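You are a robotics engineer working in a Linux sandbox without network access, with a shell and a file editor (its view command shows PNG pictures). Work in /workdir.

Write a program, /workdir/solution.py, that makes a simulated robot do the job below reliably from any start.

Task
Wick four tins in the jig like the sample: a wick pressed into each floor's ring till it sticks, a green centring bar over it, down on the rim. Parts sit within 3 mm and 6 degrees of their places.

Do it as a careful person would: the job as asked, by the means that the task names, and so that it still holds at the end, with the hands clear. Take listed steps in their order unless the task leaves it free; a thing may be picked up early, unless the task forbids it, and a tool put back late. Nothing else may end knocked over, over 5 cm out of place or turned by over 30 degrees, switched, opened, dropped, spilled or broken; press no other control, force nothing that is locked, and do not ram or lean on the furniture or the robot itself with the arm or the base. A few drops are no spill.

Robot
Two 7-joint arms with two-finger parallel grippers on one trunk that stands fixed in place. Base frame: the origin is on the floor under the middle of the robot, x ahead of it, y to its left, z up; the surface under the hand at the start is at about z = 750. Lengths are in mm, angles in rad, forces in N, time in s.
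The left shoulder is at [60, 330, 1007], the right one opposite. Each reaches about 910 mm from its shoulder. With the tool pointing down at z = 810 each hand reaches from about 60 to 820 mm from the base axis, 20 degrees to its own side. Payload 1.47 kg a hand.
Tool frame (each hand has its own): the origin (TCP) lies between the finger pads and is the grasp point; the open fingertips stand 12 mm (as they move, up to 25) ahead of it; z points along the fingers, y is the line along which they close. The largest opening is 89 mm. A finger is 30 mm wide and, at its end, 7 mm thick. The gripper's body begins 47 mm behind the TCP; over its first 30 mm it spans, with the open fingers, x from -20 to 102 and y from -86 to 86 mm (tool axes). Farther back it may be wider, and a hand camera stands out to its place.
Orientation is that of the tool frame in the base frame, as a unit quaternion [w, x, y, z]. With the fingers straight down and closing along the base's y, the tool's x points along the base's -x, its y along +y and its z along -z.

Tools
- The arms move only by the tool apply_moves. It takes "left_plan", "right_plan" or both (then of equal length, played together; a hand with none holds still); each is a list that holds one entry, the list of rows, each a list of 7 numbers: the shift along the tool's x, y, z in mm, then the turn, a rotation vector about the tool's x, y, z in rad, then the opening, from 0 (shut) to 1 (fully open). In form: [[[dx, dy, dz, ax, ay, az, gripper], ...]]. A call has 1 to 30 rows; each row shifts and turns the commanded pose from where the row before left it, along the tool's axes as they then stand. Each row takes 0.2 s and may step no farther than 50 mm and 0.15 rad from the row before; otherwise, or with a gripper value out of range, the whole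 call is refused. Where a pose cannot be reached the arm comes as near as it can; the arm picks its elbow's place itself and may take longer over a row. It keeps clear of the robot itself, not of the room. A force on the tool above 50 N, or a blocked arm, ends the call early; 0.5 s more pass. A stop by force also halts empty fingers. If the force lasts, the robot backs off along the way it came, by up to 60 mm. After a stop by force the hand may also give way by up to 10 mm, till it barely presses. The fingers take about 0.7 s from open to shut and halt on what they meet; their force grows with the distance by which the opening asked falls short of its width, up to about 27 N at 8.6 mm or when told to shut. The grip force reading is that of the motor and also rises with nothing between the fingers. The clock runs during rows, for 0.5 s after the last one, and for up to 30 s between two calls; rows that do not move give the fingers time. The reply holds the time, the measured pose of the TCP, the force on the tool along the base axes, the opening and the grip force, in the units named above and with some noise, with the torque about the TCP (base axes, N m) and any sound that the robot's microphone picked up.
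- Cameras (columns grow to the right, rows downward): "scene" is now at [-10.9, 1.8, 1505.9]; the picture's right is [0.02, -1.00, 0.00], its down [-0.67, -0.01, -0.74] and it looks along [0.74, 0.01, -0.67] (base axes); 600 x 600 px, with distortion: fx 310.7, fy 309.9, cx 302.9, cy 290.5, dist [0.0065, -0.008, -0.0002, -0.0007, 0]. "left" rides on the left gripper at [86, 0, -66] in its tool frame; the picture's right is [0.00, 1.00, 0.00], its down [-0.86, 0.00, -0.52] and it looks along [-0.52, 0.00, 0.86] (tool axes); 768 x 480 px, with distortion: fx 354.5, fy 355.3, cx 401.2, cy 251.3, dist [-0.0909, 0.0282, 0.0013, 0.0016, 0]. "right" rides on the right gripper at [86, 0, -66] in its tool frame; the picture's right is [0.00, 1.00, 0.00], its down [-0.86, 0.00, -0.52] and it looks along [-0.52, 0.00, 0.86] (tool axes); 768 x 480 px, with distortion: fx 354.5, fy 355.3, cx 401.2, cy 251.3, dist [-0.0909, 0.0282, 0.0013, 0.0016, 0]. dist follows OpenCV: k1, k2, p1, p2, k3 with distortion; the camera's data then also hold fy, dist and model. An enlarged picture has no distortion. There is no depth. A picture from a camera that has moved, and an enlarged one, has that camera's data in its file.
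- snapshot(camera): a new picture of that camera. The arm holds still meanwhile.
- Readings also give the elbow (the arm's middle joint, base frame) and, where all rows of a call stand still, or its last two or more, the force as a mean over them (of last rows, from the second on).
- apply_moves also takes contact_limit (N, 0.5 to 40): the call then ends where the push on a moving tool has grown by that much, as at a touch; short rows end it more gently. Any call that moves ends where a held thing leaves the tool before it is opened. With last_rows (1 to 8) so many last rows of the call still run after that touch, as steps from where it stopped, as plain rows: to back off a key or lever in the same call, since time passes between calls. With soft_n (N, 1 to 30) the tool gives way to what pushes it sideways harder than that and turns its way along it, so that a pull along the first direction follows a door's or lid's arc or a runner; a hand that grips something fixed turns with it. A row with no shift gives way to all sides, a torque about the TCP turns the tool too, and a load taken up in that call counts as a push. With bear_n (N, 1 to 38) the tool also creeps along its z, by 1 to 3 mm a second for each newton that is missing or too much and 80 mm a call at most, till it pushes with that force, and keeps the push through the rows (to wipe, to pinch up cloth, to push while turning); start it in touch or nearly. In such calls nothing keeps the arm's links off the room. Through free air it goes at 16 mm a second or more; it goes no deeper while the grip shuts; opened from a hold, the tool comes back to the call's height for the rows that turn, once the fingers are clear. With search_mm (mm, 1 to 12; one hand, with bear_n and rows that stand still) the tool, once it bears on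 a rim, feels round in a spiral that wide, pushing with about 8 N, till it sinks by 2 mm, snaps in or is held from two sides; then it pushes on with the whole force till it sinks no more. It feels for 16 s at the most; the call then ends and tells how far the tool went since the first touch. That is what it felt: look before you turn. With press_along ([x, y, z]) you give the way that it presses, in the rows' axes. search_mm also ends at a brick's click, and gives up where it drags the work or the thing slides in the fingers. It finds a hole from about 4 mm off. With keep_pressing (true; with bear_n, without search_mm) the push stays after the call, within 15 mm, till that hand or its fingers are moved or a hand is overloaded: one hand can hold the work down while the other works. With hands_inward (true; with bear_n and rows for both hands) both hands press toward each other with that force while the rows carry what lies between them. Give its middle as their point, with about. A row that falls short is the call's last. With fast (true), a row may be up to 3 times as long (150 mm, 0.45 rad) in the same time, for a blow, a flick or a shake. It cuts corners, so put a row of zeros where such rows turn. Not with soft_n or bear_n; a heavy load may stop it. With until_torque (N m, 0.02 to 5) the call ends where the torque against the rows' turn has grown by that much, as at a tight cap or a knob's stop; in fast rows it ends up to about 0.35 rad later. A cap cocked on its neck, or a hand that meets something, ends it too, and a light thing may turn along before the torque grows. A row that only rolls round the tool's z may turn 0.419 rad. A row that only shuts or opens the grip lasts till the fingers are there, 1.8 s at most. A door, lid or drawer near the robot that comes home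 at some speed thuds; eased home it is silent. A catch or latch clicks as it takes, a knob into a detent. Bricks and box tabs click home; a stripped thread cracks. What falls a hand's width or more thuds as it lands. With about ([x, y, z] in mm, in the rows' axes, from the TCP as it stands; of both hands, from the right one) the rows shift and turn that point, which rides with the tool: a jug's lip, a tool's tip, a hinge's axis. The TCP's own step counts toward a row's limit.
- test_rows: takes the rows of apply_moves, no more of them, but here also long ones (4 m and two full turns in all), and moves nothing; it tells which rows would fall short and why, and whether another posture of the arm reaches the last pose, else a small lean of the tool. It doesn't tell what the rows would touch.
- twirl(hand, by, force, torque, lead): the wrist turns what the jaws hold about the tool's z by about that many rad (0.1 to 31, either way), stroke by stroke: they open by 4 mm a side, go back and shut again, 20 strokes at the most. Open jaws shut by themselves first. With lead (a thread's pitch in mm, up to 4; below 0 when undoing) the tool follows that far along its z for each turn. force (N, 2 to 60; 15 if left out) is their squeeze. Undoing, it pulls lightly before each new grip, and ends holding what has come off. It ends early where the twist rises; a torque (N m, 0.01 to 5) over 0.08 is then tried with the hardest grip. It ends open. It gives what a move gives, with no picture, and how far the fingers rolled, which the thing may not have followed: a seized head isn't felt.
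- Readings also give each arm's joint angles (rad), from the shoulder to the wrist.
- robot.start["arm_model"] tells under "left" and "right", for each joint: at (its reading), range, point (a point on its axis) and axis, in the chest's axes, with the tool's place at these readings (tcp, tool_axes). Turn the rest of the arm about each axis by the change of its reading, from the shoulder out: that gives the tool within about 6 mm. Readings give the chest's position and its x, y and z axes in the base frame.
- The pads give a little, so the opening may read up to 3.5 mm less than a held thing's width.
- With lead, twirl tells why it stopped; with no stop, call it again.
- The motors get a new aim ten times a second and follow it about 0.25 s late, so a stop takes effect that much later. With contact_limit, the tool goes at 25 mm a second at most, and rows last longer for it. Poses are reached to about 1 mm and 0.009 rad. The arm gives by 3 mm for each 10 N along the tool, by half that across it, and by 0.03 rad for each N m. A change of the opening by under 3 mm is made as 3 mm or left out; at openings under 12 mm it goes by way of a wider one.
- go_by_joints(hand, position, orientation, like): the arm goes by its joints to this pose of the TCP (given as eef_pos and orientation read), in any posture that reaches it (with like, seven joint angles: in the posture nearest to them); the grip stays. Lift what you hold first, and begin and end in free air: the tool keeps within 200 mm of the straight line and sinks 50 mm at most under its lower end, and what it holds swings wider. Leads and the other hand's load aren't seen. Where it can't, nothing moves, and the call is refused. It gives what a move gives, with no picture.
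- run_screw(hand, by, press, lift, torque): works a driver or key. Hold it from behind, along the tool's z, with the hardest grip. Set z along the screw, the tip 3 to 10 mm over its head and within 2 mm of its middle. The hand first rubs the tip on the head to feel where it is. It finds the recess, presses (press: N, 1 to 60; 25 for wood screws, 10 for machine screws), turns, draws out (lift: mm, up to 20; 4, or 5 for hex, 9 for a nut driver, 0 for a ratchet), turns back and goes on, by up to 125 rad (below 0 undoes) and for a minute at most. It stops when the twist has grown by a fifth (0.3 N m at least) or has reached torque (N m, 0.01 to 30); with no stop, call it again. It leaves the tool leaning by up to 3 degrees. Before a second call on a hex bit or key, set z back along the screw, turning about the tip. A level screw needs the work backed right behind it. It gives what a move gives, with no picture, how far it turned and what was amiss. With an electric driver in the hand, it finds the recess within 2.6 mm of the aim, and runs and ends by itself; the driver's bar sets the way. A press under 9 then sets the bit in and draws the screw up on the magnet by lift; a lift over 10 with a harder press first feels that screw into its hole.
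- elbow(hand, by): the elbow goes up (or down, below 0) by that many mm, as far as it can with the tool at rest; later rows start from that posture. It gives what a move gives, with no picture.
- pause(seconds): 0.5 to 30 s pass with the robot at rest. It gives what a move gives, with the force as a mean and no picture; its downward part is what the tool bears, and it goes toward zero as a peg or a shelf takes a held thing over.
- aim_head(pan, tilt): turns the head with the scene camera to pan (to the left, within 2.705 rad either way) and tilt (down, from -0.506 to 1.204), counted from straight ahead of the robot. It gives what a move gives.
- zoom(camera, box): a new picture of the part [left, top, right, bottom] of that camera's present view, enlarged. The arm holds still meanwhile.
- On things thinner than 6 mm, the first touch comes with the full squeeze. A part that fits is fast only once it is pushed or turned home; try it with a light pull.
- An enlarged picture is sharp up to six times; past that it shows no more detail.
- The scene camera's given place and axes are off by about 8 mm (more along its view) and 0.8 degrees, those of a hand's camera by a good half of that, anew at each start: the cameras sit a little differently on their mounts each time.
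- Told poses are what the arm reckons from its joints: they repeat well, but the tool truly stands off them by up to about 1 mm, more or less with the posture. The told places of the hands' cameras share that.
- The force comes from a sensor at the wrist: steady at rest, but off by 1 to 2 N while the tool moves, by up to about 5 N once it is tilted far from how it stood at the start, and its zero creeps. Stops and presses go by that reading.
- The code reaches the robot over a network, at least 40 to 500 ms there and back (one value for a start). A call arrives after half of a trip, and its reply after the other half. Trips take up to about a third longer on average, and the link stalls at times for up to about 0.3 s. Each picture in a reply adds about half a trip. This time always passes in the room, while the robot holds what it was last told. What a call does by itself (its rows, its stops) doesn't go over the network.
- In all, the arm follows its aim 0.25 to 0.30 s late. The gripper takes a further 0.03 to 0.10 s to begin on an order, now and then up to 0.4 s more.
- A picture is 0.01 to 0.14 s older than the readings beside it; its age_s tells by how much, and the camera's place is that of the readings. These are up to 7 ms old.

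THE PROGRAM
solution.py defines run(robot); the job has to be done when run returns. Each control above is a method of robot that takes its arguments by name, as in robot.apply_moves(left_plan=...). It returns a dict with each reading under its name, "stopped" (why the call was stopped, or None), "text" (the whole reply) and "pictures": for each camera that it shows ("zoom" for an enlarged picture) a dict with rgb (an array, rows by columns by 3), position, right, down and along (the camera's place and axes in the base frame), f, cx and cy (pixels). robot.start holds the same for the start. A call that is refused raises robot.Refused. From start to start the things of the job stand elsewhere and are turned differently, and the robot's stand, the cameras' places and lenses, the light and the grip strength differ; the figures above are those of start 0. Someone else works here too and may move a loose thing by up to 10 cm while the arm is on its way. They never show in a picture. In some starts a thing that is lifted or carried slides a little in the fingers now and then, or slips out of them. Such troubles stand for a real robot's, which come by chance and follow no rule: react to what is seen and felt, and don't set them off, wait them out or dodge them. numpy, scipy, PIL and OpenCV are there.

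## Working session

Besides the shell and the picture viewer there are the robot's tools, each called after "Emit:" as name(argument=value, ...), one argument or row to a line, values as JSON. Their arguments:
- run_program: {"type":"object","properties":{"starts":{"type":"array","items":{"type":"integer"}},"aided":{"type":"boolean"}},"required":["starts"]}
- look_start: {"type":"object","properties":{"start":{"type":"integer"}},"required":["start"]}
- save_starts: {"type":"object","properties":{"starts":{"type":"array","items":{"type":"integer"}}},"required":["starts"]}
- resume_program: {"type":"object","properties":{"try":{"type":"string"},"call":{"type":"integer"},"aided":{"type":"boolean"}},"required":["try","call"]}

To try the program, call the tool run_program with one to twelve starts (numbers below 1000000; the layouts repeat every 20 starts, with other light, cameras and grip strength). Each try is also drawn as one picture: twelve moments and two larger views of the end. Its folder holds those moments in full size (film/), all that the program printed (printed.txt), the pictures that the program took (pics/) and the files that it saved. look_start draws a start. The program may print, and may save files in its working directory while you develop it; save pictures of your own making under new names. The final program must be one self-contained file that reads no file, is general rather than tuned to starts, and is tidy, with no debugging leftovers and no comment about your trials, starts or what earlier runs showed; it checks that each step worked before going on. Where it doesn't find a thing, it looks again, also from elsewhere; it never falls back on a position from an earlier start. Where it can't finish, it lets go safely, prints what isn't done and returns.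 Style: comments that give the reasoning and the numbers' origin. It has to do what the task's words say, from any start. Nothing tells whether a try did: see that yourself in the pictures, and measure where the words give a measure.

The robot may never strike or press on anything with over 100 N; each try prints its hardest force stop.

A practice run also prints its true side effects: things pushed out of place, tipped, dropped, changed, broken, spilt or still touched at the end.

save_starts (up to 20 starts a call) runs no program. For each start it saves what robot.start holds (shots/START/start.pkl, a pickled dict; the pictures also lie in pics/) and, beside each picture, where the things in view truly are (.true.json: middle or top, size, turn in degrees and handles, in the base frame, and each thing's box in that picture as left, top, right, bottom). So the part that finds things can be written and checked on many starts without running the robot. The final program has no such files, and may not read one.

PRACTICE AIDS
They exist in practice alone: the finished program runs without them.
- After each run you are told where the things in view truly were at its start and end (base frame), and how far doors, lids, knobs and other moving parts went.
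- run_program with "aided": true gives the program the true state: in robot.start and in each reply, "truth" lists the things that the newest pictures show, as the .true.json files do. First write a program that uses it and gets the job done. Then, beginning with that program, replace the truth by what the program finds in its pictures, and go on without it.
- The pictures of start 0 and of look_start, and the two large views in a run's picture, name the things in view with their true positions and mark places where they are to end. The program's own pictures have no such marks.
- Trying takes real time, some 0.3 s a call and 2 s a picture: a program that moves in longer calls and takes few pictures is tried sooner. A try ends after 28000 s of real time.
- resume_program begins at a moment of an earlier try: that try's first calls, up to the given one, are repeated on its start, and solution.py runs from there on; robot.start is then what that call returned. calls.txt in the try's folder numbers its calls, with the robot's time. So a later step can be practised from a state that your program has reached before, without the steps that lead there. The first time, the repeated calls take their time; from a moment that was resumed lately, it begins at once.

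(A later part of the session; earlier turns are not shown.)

```bash
mkdir -p /workdir/dev; cd /workdir; cat > dev/lib0.py <<'EOF'
import numpy as np, cv2, time, pickle
from scipy.spatial.transform import Rotation as Rot

def quat_to_R(q): return Rot.from_quat([q[1],q[2],q[3],q[0]]).as_matrix()
def R_to_quat(R):
    q=Rot.from_matrix(R).as_quat(); return [float(q[3]),float(q[0]),float(q[1]),float(q[2])]
DOWN=np.diag([-1.,1,-1])
def Rz(a): return Rot.from_rotvec([0,0,a]).as_matrix()
def down(yaw,pitch=0.):
    return Rz(yaw)@DOWN@Rot.from_rotvec([0,pitch,0]).as_matrix()

class Bot:
    def __init__(s,robot):
        s.r=robot; s.last=robot.start; s.grip={'left':1.,'right':1.}
    def pose(s,h): return np.array(s.last[h+'_eef_pos'],float),quat_to_R(s.last[h+'_orientation'])
    def rows(s,p0,R0,p1,R1,g,step=45,astep=.14):
        rv=Rot.from_matrix(R0.T@R1).as_rotvec()
        n=max(1,int(np.ceil(np.linalg.norm(p1-p0)/step)),int(np.ceil(np.linalg.norm(rv)/astep)))
        out=[];R=R0
        for i in range(n):
            out.append([float(v) for v in [*(R.T@(p1-p0)/n),*(rv/n),g]])
            R=R@Rot.from_rotvec(rv/n).as_matrix()
        return out
    def go(s,h,p,R=None,g=None,step=45,extra=0,**kw):
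        p0,R0=s.pose(h)
        if R is None: R=R0
        if g is not None: s.grip[h]=g
        rows=s.rows(p0,R0,np.array(p,float),R,s.grip[h],step)+[[0,0,0,0,0,0,s.grip[h]]]*extra
        for i in range(0,len(rows),30):
            s.last=s.r.apply_moves(**{h+'_plan':[rows[i:i+30]]},**kw)
        p1,R1=s.pose(h)
        print('go',h,np.round(p,1),'->',p1,'rot err',np.round(Rot.from_matrix(R1@R.T).as_rotvec(),4),'F',s.last[h+'_force'],'open',s.last[h+'_opening'],s.last[h+'_gripper_force'],'stop',s.last['stopped'],'t',s.last['t'],list(s.last.get('pictures',{})))
        return s.last
def project(pic,P):
    P=np.atleast_2d(P)-pic['position']
    x=P@pic['right']/(P@pic['along']); y=P@pic['down']/(P@pic['along'])
    if pic.get('dist') is not None:
        k1,k2,p1,p2,k3=pic['dist']; r2=x*x+y*y; k=1+k1*r2+k2*r2**2+k3*r2**3
        x,y=x*k+2*p1*x*y+p2*(r2+2*x*x), y*k+p1*(r2+2*y*y)+2*p2*x*y
    return np.stack([pic['f']*x+pic['cx'],pic.get('fy',pic['f'])*y+pic['cy']],1)
EOF
cat dev/lib0.py > solution.py; cat >> solution.py <<'EOF'

def run(robot):
    b=Bot(robot)
    def zoom(h,P,half):
        pic=robot.snapshot(camera=h)['pictures'][h]
        u,v=project(pic,np.array(P,float))[0]
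        r=robot.zoom(camera=h,box=[int(u-half),int(v-half),int(u+half),int(v+half)])
        z=r['pictures']['zoom']; print({a:(x if a!='rgb' else x.shape) for a,x in z.items()}); print(r['text'])
    # start 1
    r=b.go('left',[640,167,900],down(0)); print(r['text']); print(r.keys())
    zoom('left',[655,140,790],140)
    b.go('left',[600,130,850],down(0,-0.6))
    zoom('left',[655,120,790],100)
    b.go('left',[465,140,900],down(0))
    zoom('left',[465,140,770],170)
    b.go('left',[409,394,860],down(0))
    zoom('left',[409,394,770],90)
    b.go('right',[389,-91,830],down(0))
    zoom('right',[389,-91,760],100)
    b.go('right',[340,-91,850],down(0,-0.7))
    zoom('right',[389,-91,760],100)
    b.go('right',[440,-100,880],down(0,-0.3))
    zoom('right',[490,-100,790],130)
EOF
```

```text
(no output)
```

Emit:
run_program(
  starts=[1],
  aided=true,
)

```text
start 1: the program ran to its end; ended at 15 s after 21 calls; force stops 0; side effects: none; picture: runs/002_start1/film.png
truly, at the start (base frame, mm): wicking jig middle [465.0, 140.0, 761.0], turned -90.0 degrees; candle tin middle [409.0, 394.0, 771.0], turned -32.0 degrees; tabbed wick middle [499.0, -58.0, 796.0], turned -104.0 degrees; centring bar middle [389.0, -91.0, 758.0], turned 39.0 degrees; candle tin middle [306.0, 288.0, 771.0], turned 174.0 degrees; tabbed wick middle [490.0, -95.0, 796.0], turned -104.0 degrees; centring bar middle [302.0, 165.0, 758.0], turned -160.0 degrees; candle tin middle [468.0, 279.0, 771.0], turned -87.0 degrees; tabbed wick middle [481.0, -132.0, 796.0], turned -104.0 degrees; centring bar middle [289.0, -92.0, 758.0], turned 63.0 degrees; candle tin middle [454.0, 485.0, 771.0], turned 172.0 degrees; tabbed wick middle [472.0, -169.0, 796.0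], turned -104.0 degrees; centring bar middle [336.0, 12.0, 758.0], turned -79.0 degrees; wick plate middle [482.0, -113.0, 754.0], turned -104.0 degrees; sample board middle [661.0, 167.0, 793.0], turned -105.0 degrees; spray button middle [775.0, 206.0, 854.0], slid to -0.0 (shut 0.0, open 4.0)
truly, at the end (base frame, mm): wicking jig middle [465.0, 140.0, 761.0], turned -90.0 degrees; candle tin middle [483.0, 356.0, 771.0], turned -31.0 degrees; tabbed wick middle [499.0, -58.0, 796.0], turned -104.0 degrees; centring bar middle [389.0, -91.0, 758.0], turned 39.0 degrees; candle tin middle [306.0, 288.0, 771.0], turned 174.0 degrees; tabbed wick middle [490.0, -95.0, 796.0], turned -104.0 degrees; centring bar middle [302.0, 165.0, 758.0], turned -160.0 degrees; candle tin middle [468.0, 279.0, 771.0], turned -87.0 degrees; tabbed wick middle [481.0, -132.0, 796.0], turned -104.0 degrees; centring bar middle [289.0, -92.0, 758.0], turned 63.0 degrees; candle tin middle [454.0, 485.0, 771.0], turned 172.0 degrees; tabbed wick middle [472.0, -169.0, 796.0], turned -104.0 degrees; centring bar middle [336.0, 12.0, 758.0], turned -79.0 degrees; wick plate middle [482.0, -113.0, 754.0], turned -104.0 degrees; record card middle [648.0, 464.0, 751.0], turned -88.0 degrees; metal sheet middle [679.0, -138.0, 751.0], turned -93.0 degrees
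truly, parts that move: spray button slides from 0 (shut) to 4 (open) mm: -0 at the start, -0 to -0 on the way, -0 at the end
5, 0.3] open 88.7 0.0 stop None t 3.9 []
{'position': array([491.2, 128.1, 853.7]), 'right': array([-6.3e-03,  1.0e+00, -8.0e-04]), 'down': array([0.4122, 0.0033, 0.9111]), 'along': array([ 0.9111,  0.0054, -0.4122]), 'f': 837.1, 'cx': 426.3, 'cy': 194.8, 'age_s': 0.082, 'rgb': (480, 768, 3)}
2.36 times; it has an f, cx and cy of its own
go left [465 140 900] -> [464.3 140.  899.5] rot err [-0.002 -0.004 -0.006] F [-0.1, 0.1, -0.1] open 88.7 0.1 stop None t 5.8 []
{'position': array([377. , 140.2, 964.1]), 'right': array([0.0063, 1.    , 0.0013]), 'down': array([ 0.8553, -0.0061,  0.5182]), 'along': array([ 0.5182, -0.0021, -0.8553]), 'f': 479.4, 'cx': 385.2, 'cy': 303.7, 'age_s': 0.089, 'rgb': (480, 768, 3)}
1.35 times; it has an f, cx and cy of its own
go left [409 394 860] -> [409.6 393.3 860.5] rot err [0.006 0.002 0.004] F [-0.1, -0.4, -0.2] open 88.7 0.1 stop None t 8.8 []
{'position': array([322.8, 392.2, 925.1]), 'right': array([-0.0034,  1.    ,  0.0077]), 'down': array([ 0.8567, -0.0011,  0.5159]), 'along': array([ 0.5158,  0.0083, -0.8567]), 'f': 935.4, 'cx': 384.9, 'cy': 276.1, 'age_s': 0.085, 'rgb': (480, 768, 3)}
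2.64 times; it has an f, cx and cy of its own
go right [389 -91 830] -> [388.6 -91.1 830.1] rot err [-0.002  0.004  0.   ] F [-0.1, 0.2, -0.5] open 88.7 0.0 stop None t 11.0 []
{'position': array([302.9, -90.7, 895.9]), 'right': array([0.    , 1.    , 0.0012]), 'down': array([ 8.564e-01, -6.000e-04,  5.164e-01]), 'along': array([ 0.5164,  0.001 , -0.8564]), 'f': 839.8, 'cx': 387.3, 'cy': 219.2, 'age_s': 0.101, 'rgb': (480, 768, 3)}
2.37 times; it has an f, cx and cy of its own
go right [340 -91 850] -> [340.2 -90.6 850.1] rot err [ 0.0019 -0.0068  0.0007] F [0.3, 0.4, -0.9] open 88.7 0.1 stop None t 13.5 []
{'position': array([232. , -90.5, 843.7]), 'right': array([3.0e-04, 1.0e+00, 2.4e-03]), 'down': array([ 0.3166, -0.0023,  0.9485]), 'along': array([ 9.485e-01,  5.000e-04, -3.166e-01]), 'f': 831.9, 'cx': 389.9, 'cy': 386.1, 'age_s': 0.076, 'rgb': (480, 768, 3)}
2.35 times; it has an f, cx and cy of its own
go right [ 440 -100  880] -> [440.8 -99.9 880.2] rot err [ 0.0006  0.0069 -0.004 ] F [0.1, 0.5, -0.1] open 88.7 0.0 stop None t 15.1 []
{'position': array([338.9, -98.8, 917.9]), 'right': array([0.0049, 1.    , 0.0026]), 'down': array([ 0.6686, -0.0052,  0.7435]), 'along': array([ 0.7435, -0.002 , -0.6688]), 'f': 639.5, 'cx': 388.7, 'cy': 222.1, 'age_s': 0.083, 'rgb': (480, 768, 3)}
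1.80 times; it has an f, cx and cy of its own
```

```bash
cd /workdir/runs/002_start1; ls -R . | head -80; cat printed.txt | head -50; cat calls.txt | cut -c1-200
```

```text
.:
calls.txt
film
film.png
pics
printed.txt
solution.py

./film:
00_0s.png
01_0s.png
02_6s.png
03_6s.png
04_6s.png
05_6s.png
06_11s.png
07_11s.png
08_11s.png
09_11s.png
10_15s.png
11_15s.png

./pics:
000_left.json
000_left.png
000_right.json
000_right.png
000_scene.json
000_scene.png
002_left.json
002_left.png
003_zoom.json
003_zoom.png
005_left.json
005_left.png
006_zoom.json
006_zoom.png
009_left.json
009_left.png
010_zoom.json
010_zoom.png
012_left.json
012_left.png
013_zoom.json
013_zoom.png
016_right.json
016_right.png
017_zoom.json
017_zoom.png
019_right.json
019_right.png
020_zoom.json
020_zoom.png
022_right.json
022_right.png
023_zoom.json
023_zoom.png
go left [640 167 900] -> [639.8 167.9 900.1] rot err [ 0.002  0.004 -0.002] F [0.4, -0.5, 0.2] open 88.7 0.1 stop None t 1.9 []
t: 1.9
left_eef_pos: [639.8, 167.9, 900.1]
left_orientation: [-0.002, 0.001, 1.0, 0.001]
left_force: [0.4, -0.5, 0.2]
left_torque: [0.08, 0.05, -0.01]
left_opening: 88.7
left_gripper_force: 0.1
left_joint angles: [0.698, 0.569, -0.55, 1.541, 0.316, 1.126, -3.061]
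left_elbow: [227.2, 225.0, 1229.8]
right_eef_pos: [376.1, -109.1, 1078.6]
right_orientation: [0.001, 0.0, 1.0, 0.0]
right_force: [-0.6, 0.1, -0.1]
right_torque: [-0.02, -0.09, 0.01]
right_opening: 88.7
right_gripper_force: 0.2
right_joint angles: [0.843, -0.321, -0.194, 2.04, -0.063, 1.417, -2.473]
right_elbow: [38.1, -368.9, 1301.0]
left joints allow a turn about the tool's z of: [0.0, -6.283]
chest position: [0.1, 0.1, 1006.8]
chest axes: [[1.0, -0.0001, 0.0], [0.0001, 1.0, 0.0], [0.0, 0.0, 1.0]]
head pan, tilt: [0.283, 1.037]
dict_keys(['stopped', 'text', 't', 'left_eef_pos', 'left_orientation', 'left_force', 'left_torque', 'left_opening', 'left_gripper_force', 'left_joint angles', 'left_elbow', 'right_eef_pos', 'right_orientation', 'right_force', 'right_torque', 'right_opening', 'right_gripper_force', 'right_joint angles', 'right_elbow', "left joints allow a turn about the tool's z of", 'chest position', 'chest axes', 'head pan, tilt', 'truth', 'pictures'])
{'position': array([552.7, 166.9, 964. ]), 'right': array([0.0028, 1.    , 0.0018]), 'down': array([ 0.8575, -0.0033,  0.5145]), 'along': array([ 5.145e-01,  2.000e-04, -8.575e-01]), 'f': 585.4, 'cx': 470.5, 'cy': 246.4, 'age_s': 0.097, 'rgb': (480, 768, 3)}
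1.65 times; it has an f, cx and cy of its own
go left [600 130 850] -> [600.7 129.5 850.3] rot err [-0.0043 -0.003   0.0071] F [-0.2, 0.5, 0.3] open 88.7 0.0 stop None t 3.9 []
{'position': array([491.2, 128.1, 853.7]), 'right': array([-6.3e-03,  1.0e+00, -8.0e-04]), 'down': array([0.4122, 0.0033, 0.9111]), 'along': array([ 0.9111,  0.0054, -0.4122]), 'f': 837.1, 'cx': 426.3, 'cy': 194.8, 'age_s': 0.082, 'rgb': (480, 768, 3)}
2.36 times; it has an f, cx and cy of its own
go left [465 140 900] -> [464.3 140.  899.5] rot err [-0.002 -0.004 -0.006] F [-0.1, 0.1, -0.1] open 88.7 0.1 stop None t 5.8 []
{'position': array([377. , 140.2, 964.1]), 'right': array([0.0063, 1.    , 0.0013]), 'down': array([ 0.8553, -0.0061,  0.5182]), 'along': array([ 0.5182, -0.0021, -0.8553]), 'f': 479.4, 'cx': 385.2, 'cy': 303.7, 'age_s': 0.089, 'rgb': (480, 768, 3)}
1.35 times; it has an f, cx and cy of its own
go left [409 394 860] -> [409.6 393.3 860.5] rot err [0.006 0.002 0.004] F [-0.1, -0.4, -0.2] open 88.7 0.1 stop None t 8.8 []
{'position': array([322.8, 392.2, 925.1]), 'right': array([-0.0034,  1.    ,  0.0077]), 'down': array([ 0.8567, -0.0011,  0.5159]), 'along': array([ 0.5158,  0.0083, -0.8567]), 'f': 935.4, 'cx': 384.9, 'cy': 276.1, 'age_s': 0.085, 'rgb': (480, 768, 3)}
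2.64 times; it has an f, cx and cy of its own
go right [389 -91 830] -> [388.6 -91.1 830.1] rot err [-0.002  0.004  0.   ] F [-0.1, 0.2, -0.5] open 88.7 0.0 stop None t 11.0 []
{'position': array([302.9, -90.7, 895.9]), 'right': array([0.    , 1.    , 0.0012]), 'down': array([ 8.564e-01, -6.000e-04,  5.164e-01]), 'along': array([ 0.5164,  0.001 , -0.8564]), 'f': 839.8, 'cx': 387.3, 'cy': 219.2, 'age_s': 0.101, 'rgb': (480, 768, 3)}
2.37 times; it has an f, cx and cy of its own
go right [340 -91 850] -> [340.2 -90.6 850.1] rot err [ 0.0019 -0.0068  0.0007] F [0.3, 0.4, -0.9] open 88.7 0.1 stop None t 13.5 []
{'position': array([232. , -90.5, 843.7]), 'right': array([3.0e-04, 1.0e+00, 2.4e-03]), 'down': array([ 0.3166, -0.0023,  0.9485]), 'along': array([ 9.485e-01,  5.000e-04, -3.166e-01]), 'f': 831.9, 'cx': 389.9, 'cy': 386.1, 'age_s': 0.076, 'rgb': (480, 768, 3)}
2.35 times; it has an f, cx and cy of its own
go right [ 440 -100  880] -> [440.8 -99.9 880.2] rot err [ 0.0006  0.0069 -0.004 ] F [0.1, 0.5, -0.1] open 88.7 0.0 stop None t 15.1 []
{'position': array([338.9, -98.8, 917.9]), 'right': array([0.0049, 1.    , 0.0026]), 'down': array([ 0.6686, -0.0052,  0.7435]), 'along': array([ 0.7435, -0.002 , -0.6688]), 'f': 639.5, 'cx': 388.7, 'cy': 222.1, 'age_s': 0.083, 'rgb': (480, 768, 3)}
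1.80 times; it has an f, cx and cy of its own
1 1.9 s apply_moves
2 2.0 s snapshot
3 2.1 s zoom
4 3.9 s apply_moves
5 4.0 s snapshot
6 4.1 s zoom
7 5.8 s apply_moves
8 6.0 s snapshot
9 6.1 s zoom
10 8.8 s apply_moves
11 8.9 s snapshot
12 9.1 s zoom
13 11.0 s apply_moves
14 11.1 s snapshot
15 11.3 s zoom
16 13.5 s apply_moves
17 13.6 s snapshot
18 13.7 s zoom
19 15.1 s apply_moves
20 15.2 s snapshot
21 15.3 s zoom
```

View /workdir/runs/002_start1/pics/003_zoom.png

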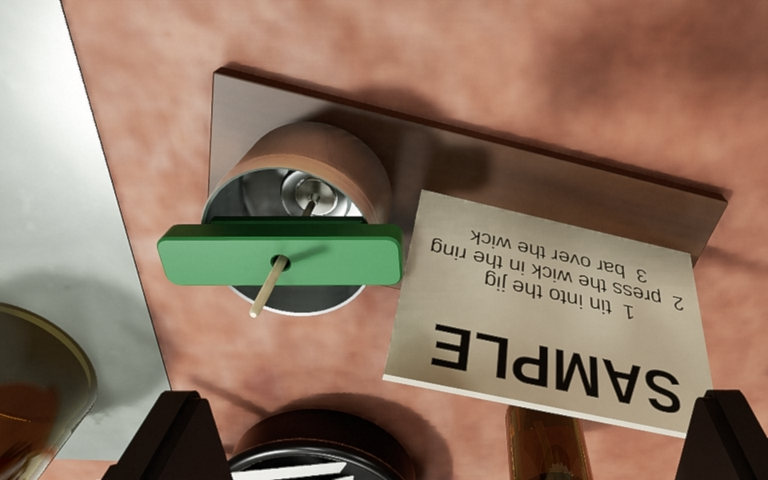

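View /workdir/runs/002_start1/pics/006_zoom.png

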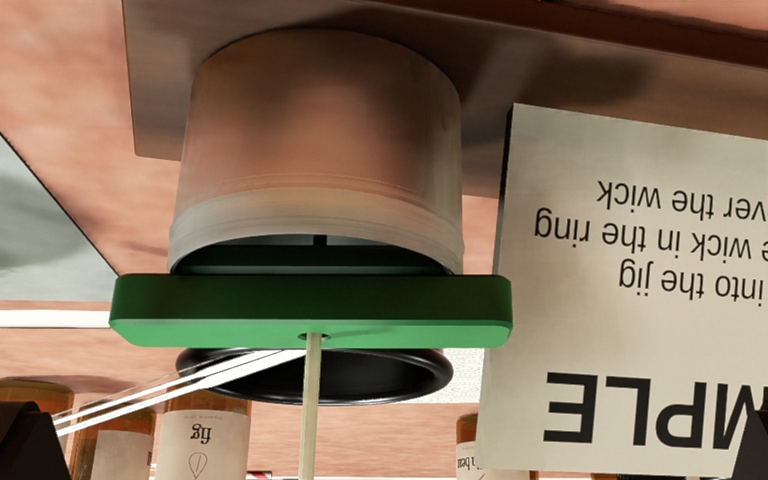

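View /workdir/runs/002_start1/pics/010_zoom.png

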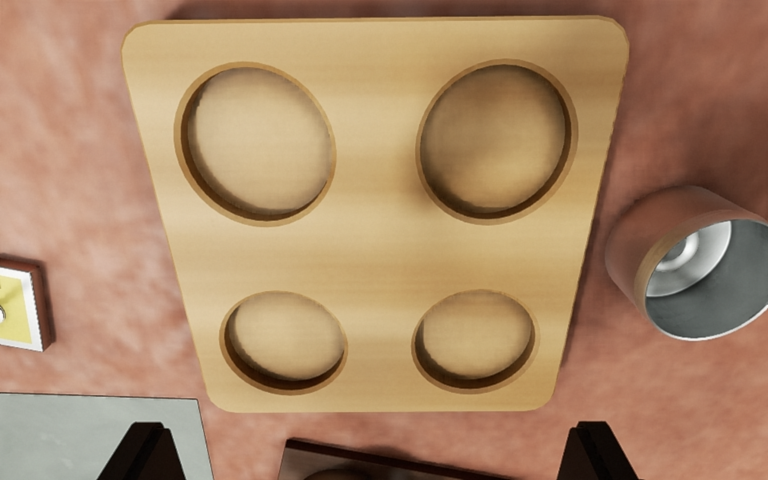

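View /workdir/runs/002_start1/pics/012_left.png

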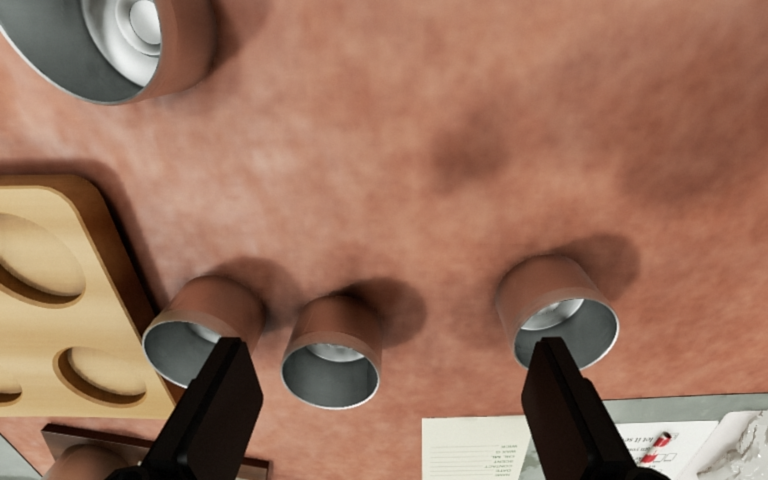

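View /workdir/runs/002_start1/pics/017_zoom.png

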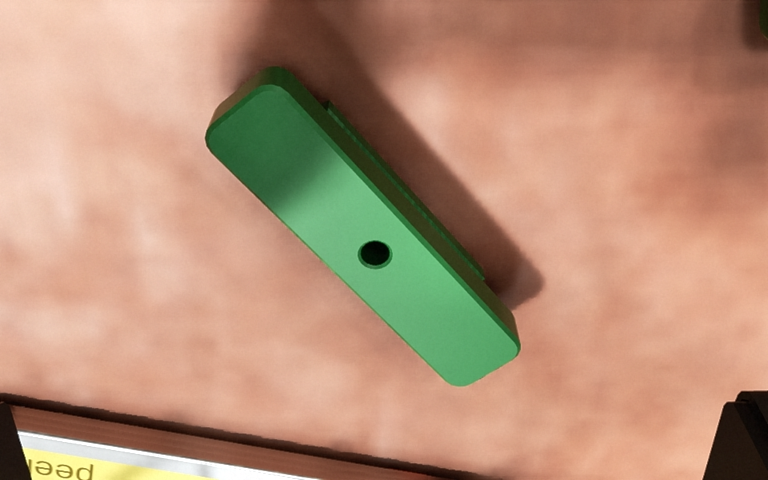

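View /workdir/runs/002_start1/pics/020_zoom.png

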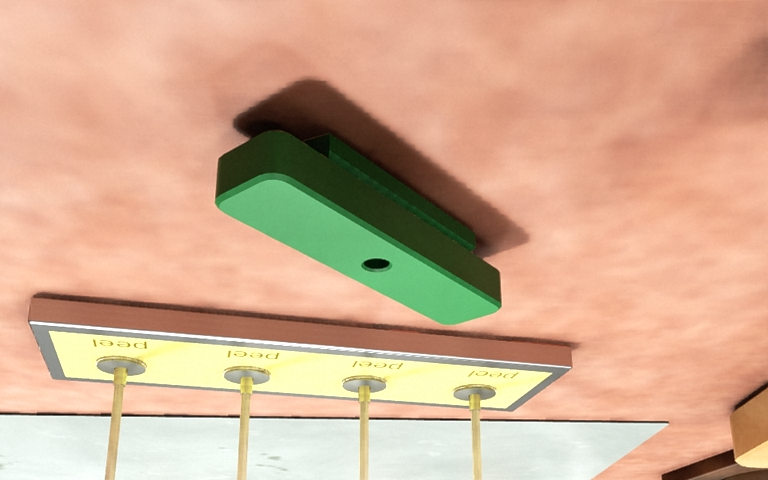

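View /workdir/runs/002_start1/pics/023_zoom.png

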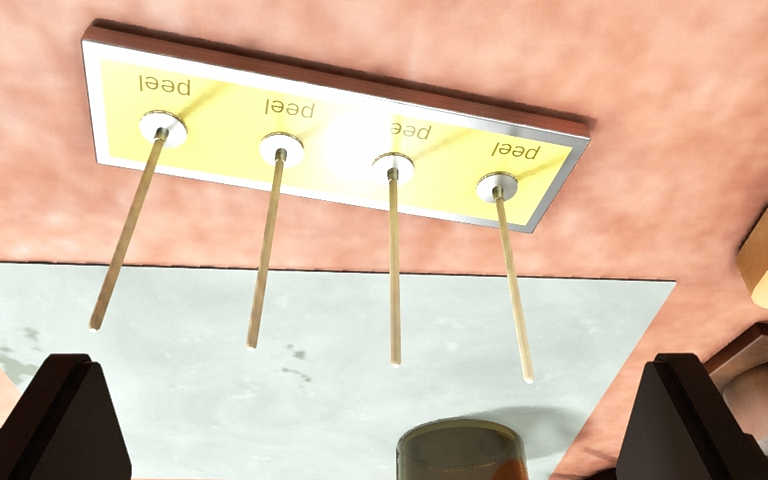

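```bash
cd /workdir; cat > dev/util.py <<'EOF'
import json, numpy as np, cv2, sys
sys.path.insert(0,'/workdir/dev')
from lib0 import project
def load(path):
    d=json.load(open(path+'.json'))
    for k in ('position','right','down','along','dist'):
        if k in d: d[k]=np.array(d[k],float)
    d['rgb']=cv2.imread(path+'.png')[:,:,::-1].copy()
    return d
def ortho(pic,c,z,half,res):
    n=int(2*half*res); g=(np.arange(n)-(n-1)/2)/res
    X,Y=np.meshgrid(c[0]-g,c[1]-g,indexing='ij')
    uv=project(pic,np.stack([X.ravel(),Y.ravel(),np.full(X.size,z)],1)).astype(np.float32).reshape(n,n,2)
    return cv2.remap(pic['rgb'],uv[...,0],uv[...,1],cv2.INTER_CUBIC)
def save(name,rgb): cv2.imwrite('/workdir/pics/'+name+'.png',np.ascontiguousarray(rgb[:,:,::-1]) if rgb.ndim==3 else rgb)
EOF
python3 -c "
import sys; sys.path.insert(0,'dev')
from util import *
p=load('runs/002_start1/pics/010_zoom'); a=ortho(p,(465,140),772,100,4)
p=load('runs/002_start1/pics/017_zoom'); b=ortho(p,(389,-91),766,50,8)
save('a',np.hstack([a,b]))
"; cat runs/002_start1/pics/010_zoom.json
```

```text
{"position": [377.0, 140.2, 964.1], "right": [0.0063, 1.0, 0.0013], "down": [0.8553, -0.0061, 0.5182], "along": [0.5182, -0.0021, -0.8553], "f": 479.4, "cx": 385.2, "cy": 303.7, "age_s": 0.089}
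```

View /workdir/pics/a.png

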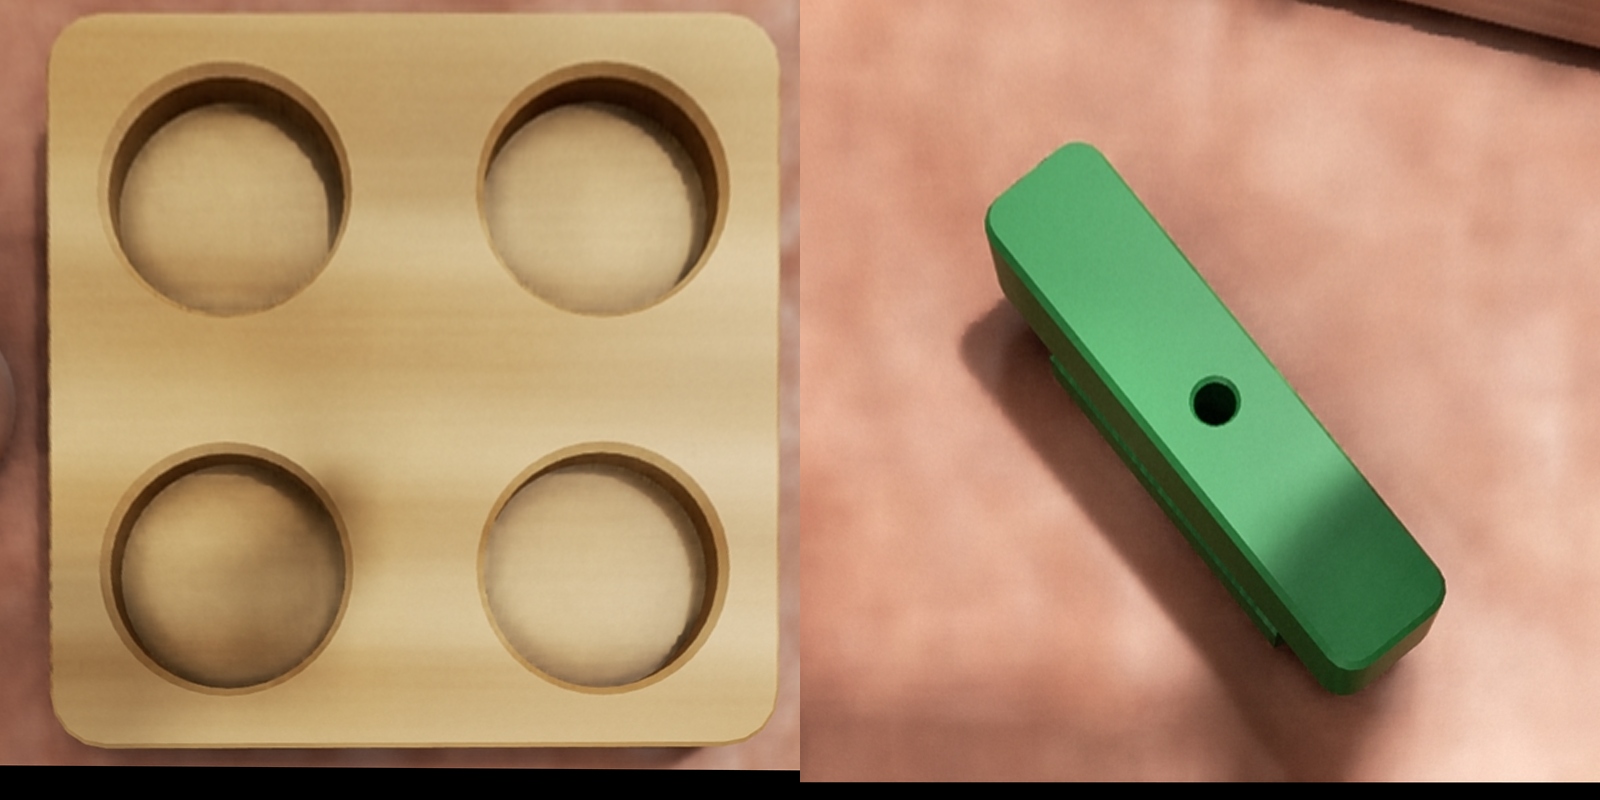

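View /workdir/runs/002_start1/film.png

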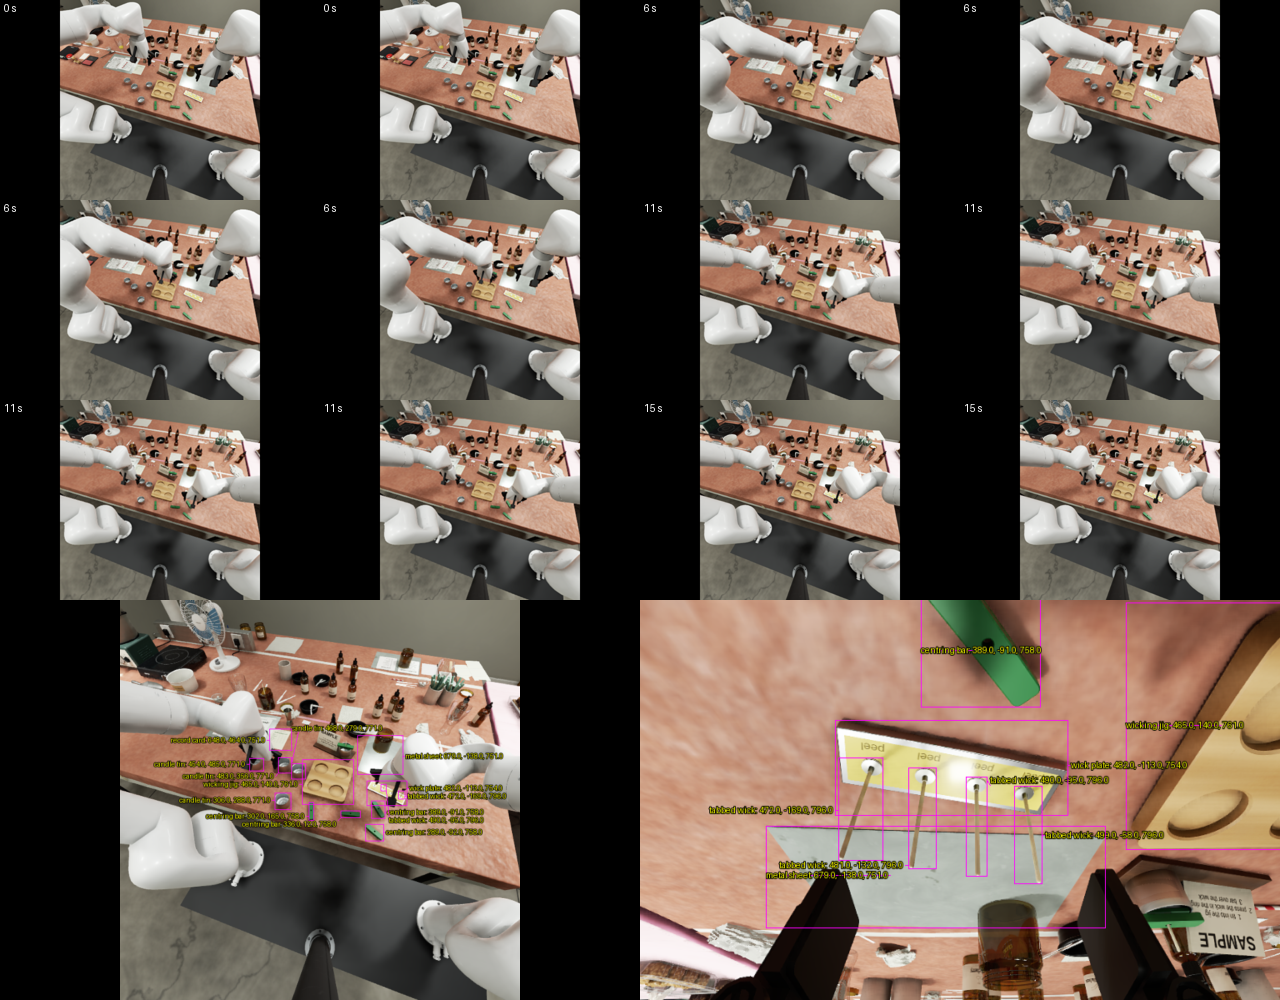

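```bash
cd /workdir; cat dev/lib0.py > solution.py; cat >> solution.py <<'EOF'

def run(robot):
    b=Bot(robot)
    def zoom(h,P,half):
        pic=robot.snapshot(camera=h)['pictures'][h]
        u,v=project(pic,np.array(P,float))[0]
        r=robot.zoom(camera=h,box=[int(u-half*1.6),int(v-half),int(u+half*1.6),int(v+half)])
        return r
    def truth(r,names=('candle tin','tabbed wick','centring bar')):
        for t in r['truth']['things'] if isinstance(r['truth'],dict) else r['truth']:
            if t['name'] in names: print('   ',t['name'],t['centre'],t['yaw'],t['tilt'],t['foot_top_z'])
    # start 19
    b.go('right',[400,-300,1000],down(0))
    b.go('left',[400,200,950],down(1.5))
    r=b.go('left',[400,150,900],down(np.pi)); print(r['text'])
    for g in (1,.65,.2,0):
        b.go('left',[300,20,785],down(np.pi),g=g,extra=4)
        b.go('left',[300,20,755],contact_limit=3)
        b.go('left',[300,20,790])
    for g in (.2,0):
        b.go('left',[300,20,795],down(np.pi,.54),g=g,extra=4)
        b.go('left',[300,20,755],contact_limit=3)
        b.go('left',[300,20,790])
    b.go('left',[400,50,950],down(np.pi),g=.2)
    b.go('right',[400,-100,950],down(np.pi/2-1.6,0))
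    R=down(-np.pi/2-.2,.9)
    b.go('right',[400,-100,950],down(-1.5,0))
    b.go('right',[400,-80,900],down(-np.pi/2,1.2))
    zoom('right',[400,50,970],130)
    b.go('left',[400,50,950],down(np.pi/2),g=.2)
    zoom('right',[400,50,970],130)
    b.go('left',[400,50,950],down(np.pi/2),g=.65,extra=4)
    zoom('right',[400,50,970],130)
    robot.snapshot(camera='left')
EOF
```

```text
(no output)
```

Emit:
run_program(
  starts=[19],
  aided=true,
)

```text
start 19: the program crashed; ended at 41 s after 27 calls; force stops 1, the hardest at 50 N; side effects: none; picture: runs/003_start19/film.png
truly, at the start (base frame, mm): wicking jig middle [515.0, 140.0, 761.0], turned -90.0 degrees; candle tin middle [331.0, 216.0, 771.0], turned -157.0 degrees; tabbed wick middle [523.0, -27.0, 796.0], turned -89.0 degrees; centring bar middle [369.0, 104.0, 758.0], turned 113.0 degrees; candle tin middle [489.0, 405.0, 771.0], turned -144.0 degrees; tabbed wick middle [524.0, -65.0, 796.0], turned -89.0 degrees; centring bar middle [365.0, -165.0, 758.0], turned 75.0 degrees; candle tin middle [482.0, 306.0, 771.0], turned -73.0 degrees; tabbed wick middle [524.0, -103.0, 796.0], turned -89.0 degrees; centring bar middle [427.0, -119.0, 758.0], turned 73.0 degrees; candle tin middle [393.0, 401.0, 771.0], turned 89.0 degrees; tabbed wick middle [525.0, -141.0, 796.0], turned -89.0 degrees; centring bar middle [404.0, -32.0, 758.0], turned 156.0 degrees; wick plate middle [521.0, -84.0, 754.0], turned -89.0 degrees; sample board middle [735.0, 157.0, 793.0], turned -94.0 degrees; metal sheet middle [729.0, -138.0, 751.0], turned -93.0 degrees
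truly, at the end (base frame, mm): wicking jig middle [515.0, 140.0, 761.0], turned -90.0 degrees; candle tin middle [331.0, 216.0, 771.0], turned -157.0 degrees; tabbed wick middle [523.0, -27.0, 796.0], turned -89.0 degrees; centring bar middle [369.0, 104.0, 758.0], turned 113.0 degrees; candle tin middle [489.0, 405.0, 771.0], turned -144.0 degrees; tabbed wick middle [524.0, -65.0, 796.0], turned -89.0 degrees; centring bar middle [365.0, -165.0, 758.0], turned 75.0 degrees; candle tin middle [482.0, 306.0, 771.0], turned -73.0 degrees; tabbed wick middle [524.0, -103.0, 796.0], turned -89.0 degrees; centring bar middle [427.0, -119.0, 758.0], turned 73.0 degrees; candle tin middle [393.0, 401.0, 771.0], turned 89.0 degrees; tabbed wick middle [525.0, -141.0, 796.0], turned -89.0 degrees; centring bar middle [404.0, -32.0, 758.0], turned 156.0 degrees; wick plate middle [521.0, -84.0, 754.0], turned -89.0 degrees; metal sheet middle [729.0, -138.0, 751.0], turned -93.0 degrees; sample board middle [735.0, 157.0, 793.0], turned -94.0 degrees
truly, parts that move: spray button slides from 0 (shut) to 4 (open) mm: -0 at the start, -0 to -0 on the way, -0 at the end
e is now the measured one t 22.7 []
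go left [300  20 790] -> [299.9  19.5 789.7] rot err [ 0.    -0.002 -0.002] F [0.0, -0.1, 0.3] open 0.0 0.0 stop None t 23.5 []
go left [300  20 795] -> [299.6  20.1 795.5] rot err [-0.0005 -0.0004  0.0019] F [-0.1, 0.2, 0.3] open 18.2 0.0 stop None t 25.7 []
go left [300  20 755] -> [299.8  20.  779.1] rot err [ 0.0005  0.0019 -0.0019] F [-1.0, 0.6, 1.7] open 18.2 0.1 stop stopped in row 1 (left hand): the force on the tool changed by as much as was asked; the commanded pose now lies on the row's line, as far along as the tool got t 27.3 []
go left [300  20 790] -> [299.7  20.3 790.1] rot err [0. 0. 0.] F [-0.3, 0.1, 0.2] open 18.2 0.1 stop None t 28.1 []
go left [300  20 795] -> [301.   20.  794.5] rot err [-0.0005  0.0015  0.0019] F [0.0, 0.0, 0.1] open 0.0 22.8 stop None t 29.6 []
go left [300  20 755] -> [300.5  19.8 778.4] rot err [ 0.0005  0.     -0.0019] F [-0.7, 0.7, 1.4] open 0.0 22.6 stop stopped in row 1 (left hand): the force on the tool changed by as much as was asked; the commanded pose now lies on the row's line, as far along as the tool got t 31.2 []
go left [300  20 790] -> [299.4  20.1 789.8] rot err [0. 0. 0.] F [-0.2, 0.1, 0.0] open 0.0 22.4 stop None t 32.0 []
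go left [400  50 950] -> [399.2  49.3 950.8] rot err [-0.006 -0.006 -0.002] F [0.5, 0.0, 0.2] open 18.2 0.0 stop None t 33.6 []
go right [ 400 -100  950] -> [ 400.4 -100.4  950.5] rot err [ 0.0001  0.004  -0.0028] F [0.6, -0.1, 0.2] open 88.8 0.1 stop None t 35.2 []
go right [ 400 -100  950] -> [394.5 -97.  949.9] rot err [ 0.0099 -0.0393  0.0524] F [-14.6, -2.9, 2.4] open 88.8 0.0 stop None t 38.0 []
go right [400 -80 900] -> [404.  -83.9 900. ] rot err [-0.0087  0.0363 -0.0506] F [0.7, 0.9, -0.1] open 88.8 0.1 stop None t 40.5 []
Traceback (most recent call last):
  File "solution.py", line 69, in run
    zoom('right',[400,50,970],130)
    ~~~~^^^^^^^^^^^^^^^^^^^^^^^^^^
  File "solution.py", line 47, in zoom
    r=robot.zoom(camera=h,box=[int(u-half*1.6),int(v-half),int(u+half*1.6),int(v+half)])
Refused: -167 is not a number from 0 to 480
```

```bash
cd /workdir/runs/003_start19; cut -c1-330 printed.txt | head -60
```

```text
go right [ 400 -300 1000] -> [ 399.6 -299.8  999.3] rot err [ 0.002 -0.002 -0.002] F [0.0, 0.0, 0.2] open 88.8 0.1 stop None t 1.3 []
go left [400 200 950] -> [399.8 200.7 950.1] rot err [ 0.0029  0.0027 -0.0042] F [0.0, 0.0, 0.1] open 88.8 0.0 stop None t 4.1 []
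go left [400 150 900] -> [400.5 150.  899.5] rot err [0.    0.002 0.008] F [-0.3, 0.2, 0.0] open 88.8 0.1 stop None t 7.1 []
t: 7.1
left_eef_pos: [400.5, 150.0, 899.5]
left_orientation: [0.0, 1.0, 0.004, -0.001]
left_force: [-0.3, 0.2, 0.0]
left_torque: [-0.02, -0.05, 0.01]
left_opening: 88.8
left_gripper_force: 0.1
left_joint angles: [0.279, -0.194, 0.202, 2.45, 0.051, 0.883, 0.454]
left_elbow: [51.2, 321.1, 1304.1]
right_eef_pos: [399.9, -299.0, 999.8]
right_orientation: [0.001, 0.001, 1.0, 0.0]
right_force: [-0.1, 0.1, 0.2]
right_torque: [-0.02, -0.01, 0.0]
right_opening: 88.8
right_gripper_force: 0.0
right_joint angles: [1.199, -0.782, -0.852, 2.349, -0.567, 1.401, -2.515]
right_elbow: [30.9, -514.0, 1238.8]
left joints allow a turn about the tool's z of: [3.491, -2.618]
chest position: [-0.0, -0.0, 1007.0]
chest axes: [[1.0, 0.0, 0.0001], [0.0, 1.0, 0.0], [-0.0001, 0.0, 1.0]]
head pan, tilt: [0.122, 0.883]
go left [300  20 785] -> [299.8  19.8 785.3] rot err [-0.004 -0.006 -0.006] F [-0.2, 0.2, 0.2] open 88.8 0.0 stop None t 9.5 []
go left [300  20 755] -> [299.4  19.9 762.5] rot err [ 0.002 -0.     0.   ] F [-0.2, 0.3, 1.5] open 88.8 0.1 stop stopped in row 1 (left hand): the force on the tool changed by as much as was asked; the commanded pose now lies on the row's line, as far along as the tool got t 11.4 []
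go left [300  20 790] -> [300.7  20.3 789.4] rot err [-0.002  0.    -0.   ] F [0.1, 0.1, 0.0] open 88.8 0.0 stop None t 12.2 []
go left [300  20 785] -> [299.7  19.4 785.2] rot err [0.004 0.004 0.004] F [-0.4, 0.3, -0.1] open 58.1 0.1 stop None t 13.7 []
go left [300  20 755] -> [300.1  19.3 771.5] rot err [ 0.    -0.002 -0.   ] F [-0.6, 0.7, 2.0] open 58.1 0.1 stop stopped in row 1 (left hand): the force on the tool changed by as much as was asked; the commanded pose now lies on the row's line, as far along as the tool got t 15.2 []
go left [300  20 790] -> [299.5  20.6 789.2] rot err [-0.     0.002  0.   ] F [0.1, 0.2, -0.1] open 58.1 0.0 stop None t 16.0 []
go left [300  20 785] -> [300.8  20.6 786.2] rot err [-0.006  0.002 -0.006] F [-0.2, -0.1, 0.0] open 18.2 0.0 stop None t 17.6 []
go left [300  20 755] -> [300.   19.5 775.4] rot err [ 0.002 -0.002  0.   ] F [-0.6, 0.0, 0.8] open 18.2 0.1 stop stopped in row 1 (left hand): the force on the tool changed by as much as was asked; the commanded pose now lies on the row's line, as far along as the tool got t 19.0 []
go left [300  20 790] -> [300.   20.8 789.4] rot err [-0.002  0.002 -0.   ] F [-0.2, 0.4, 0.0] open 18.2 0.0 stop None t 19.8 []
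go left [300  20 785] -> [300.3  19.4 785.6] rot err [ 0.004 -0.004  0.004] F [-0.2, 0.0, 0.2] open 0.0 22.9 stop None t 21.4 []
go left [300  20 755] -> [300.1  20.8 774.3] rot err [0.002 0.004 0.002] F [0.1, 0.8, 0.8] open 0.0 0.0 stop stopped in row 1 (left hand): the force on the tool passed its limit at 50 N (the readings are from after the stop); the commanded pose is now the measured one t 22.7 []
go left [300  20 790] -> [299.9  19.5 789.7] rot err [ 0.    -0.002 -0.002] F [0.0, -0.1, 0.3] open 0.0 0.0 stop None t 23.5 []
go left [300  20 795] -> [299.6  20.1 795.5] rot err [-0.0005 -0.0004  0.0019] F [-0.1, 0.2, 0.3] open 18.2 0.0 stop None t 25.7 []
go left [300  20 755] -> [299.8  20.  779.1] rot err [ 0.0005  0.0019 -0.0019] F [-1.0, 0.6, 1.7] open 18.2 0.1 stop stopped in row 1 (left hand): the force on the tool changed by as much as was asked; the commanded pose now lies on the row's line, as far along as the tool got t 27.3 []
go left [300  20 790] -> [299.7  20.3 790.1] rot err [0. 0. 0.] F [-0.3, 0.1, 0.2] open 18.2 0.1 stop None t 28.1 []
go left [300  20 795] -> [301.   20.  794.5] rot err [-0.0005  0.0015  0.0019] F [0.0, 0.0, 0.1] open 0.0 22.8 stop None t 29.6 []
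go left [300  20 755] -> [300.5  19.8 778.4] rot err [ 0.0005  0.     -0.0019] F [-0.7, 0.7, 1.4] open 0.0 22.6 stop stopped in row 1 (left hand): the force on the tool changed by as much as was asked; the commanded pose now lies on the row's line, as far along as the tool got t 31.2 []
go left [300  20 790] -> [299.4  20.1 789.8] rot err [0. 0. 0.] F [-0.2, 0.1, 0.0] open 0.0 22.4 stop None t 32.0 []
go left [400  50 950] -> [399.2  49.3 950.8] rot err [-0.006 -0.006 -0.002] F [0.5, 0.0, 0.2] open 18.2 0.0 stop None t 33.6 []
go right [ 400 -100  950] -> [ 400.4 -100.4  950.5] rot err [ 0.0001  0.004  -0.0028] F [0.6, -0.1, 0.2] open 88.8 0.1 stop None t 35.2 []
go right [ 400 -100  950] -> [394.5 -97.  949.9] rot err [ 0.0099 -0.0393  0.0524] F [-14.6, -2.9, 2.4] open 88.8 0.0 stop None t 38.0 []
go right [400 -80 900] -> [404.  -83.9 900. ] rot err [-0.0087  0.0363 -0.0506] F [0.7, 0.9, -0.1] open 88.8 0.1 stop None t 40.5 []
Traceback (most recent call last):
  File "solution.py", line 69, in run
    zoom('right',[400,50,970],130)
    ~~~~^^^^^^^^^^^^^^^^^^^^^^^^^^
  File "solution.py", line 47, in zoom
    r=robot.zoom(camera=h,box=[int(u-half*1.6),int(v-half),int(u+half*1.6),int(v+half)])
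```

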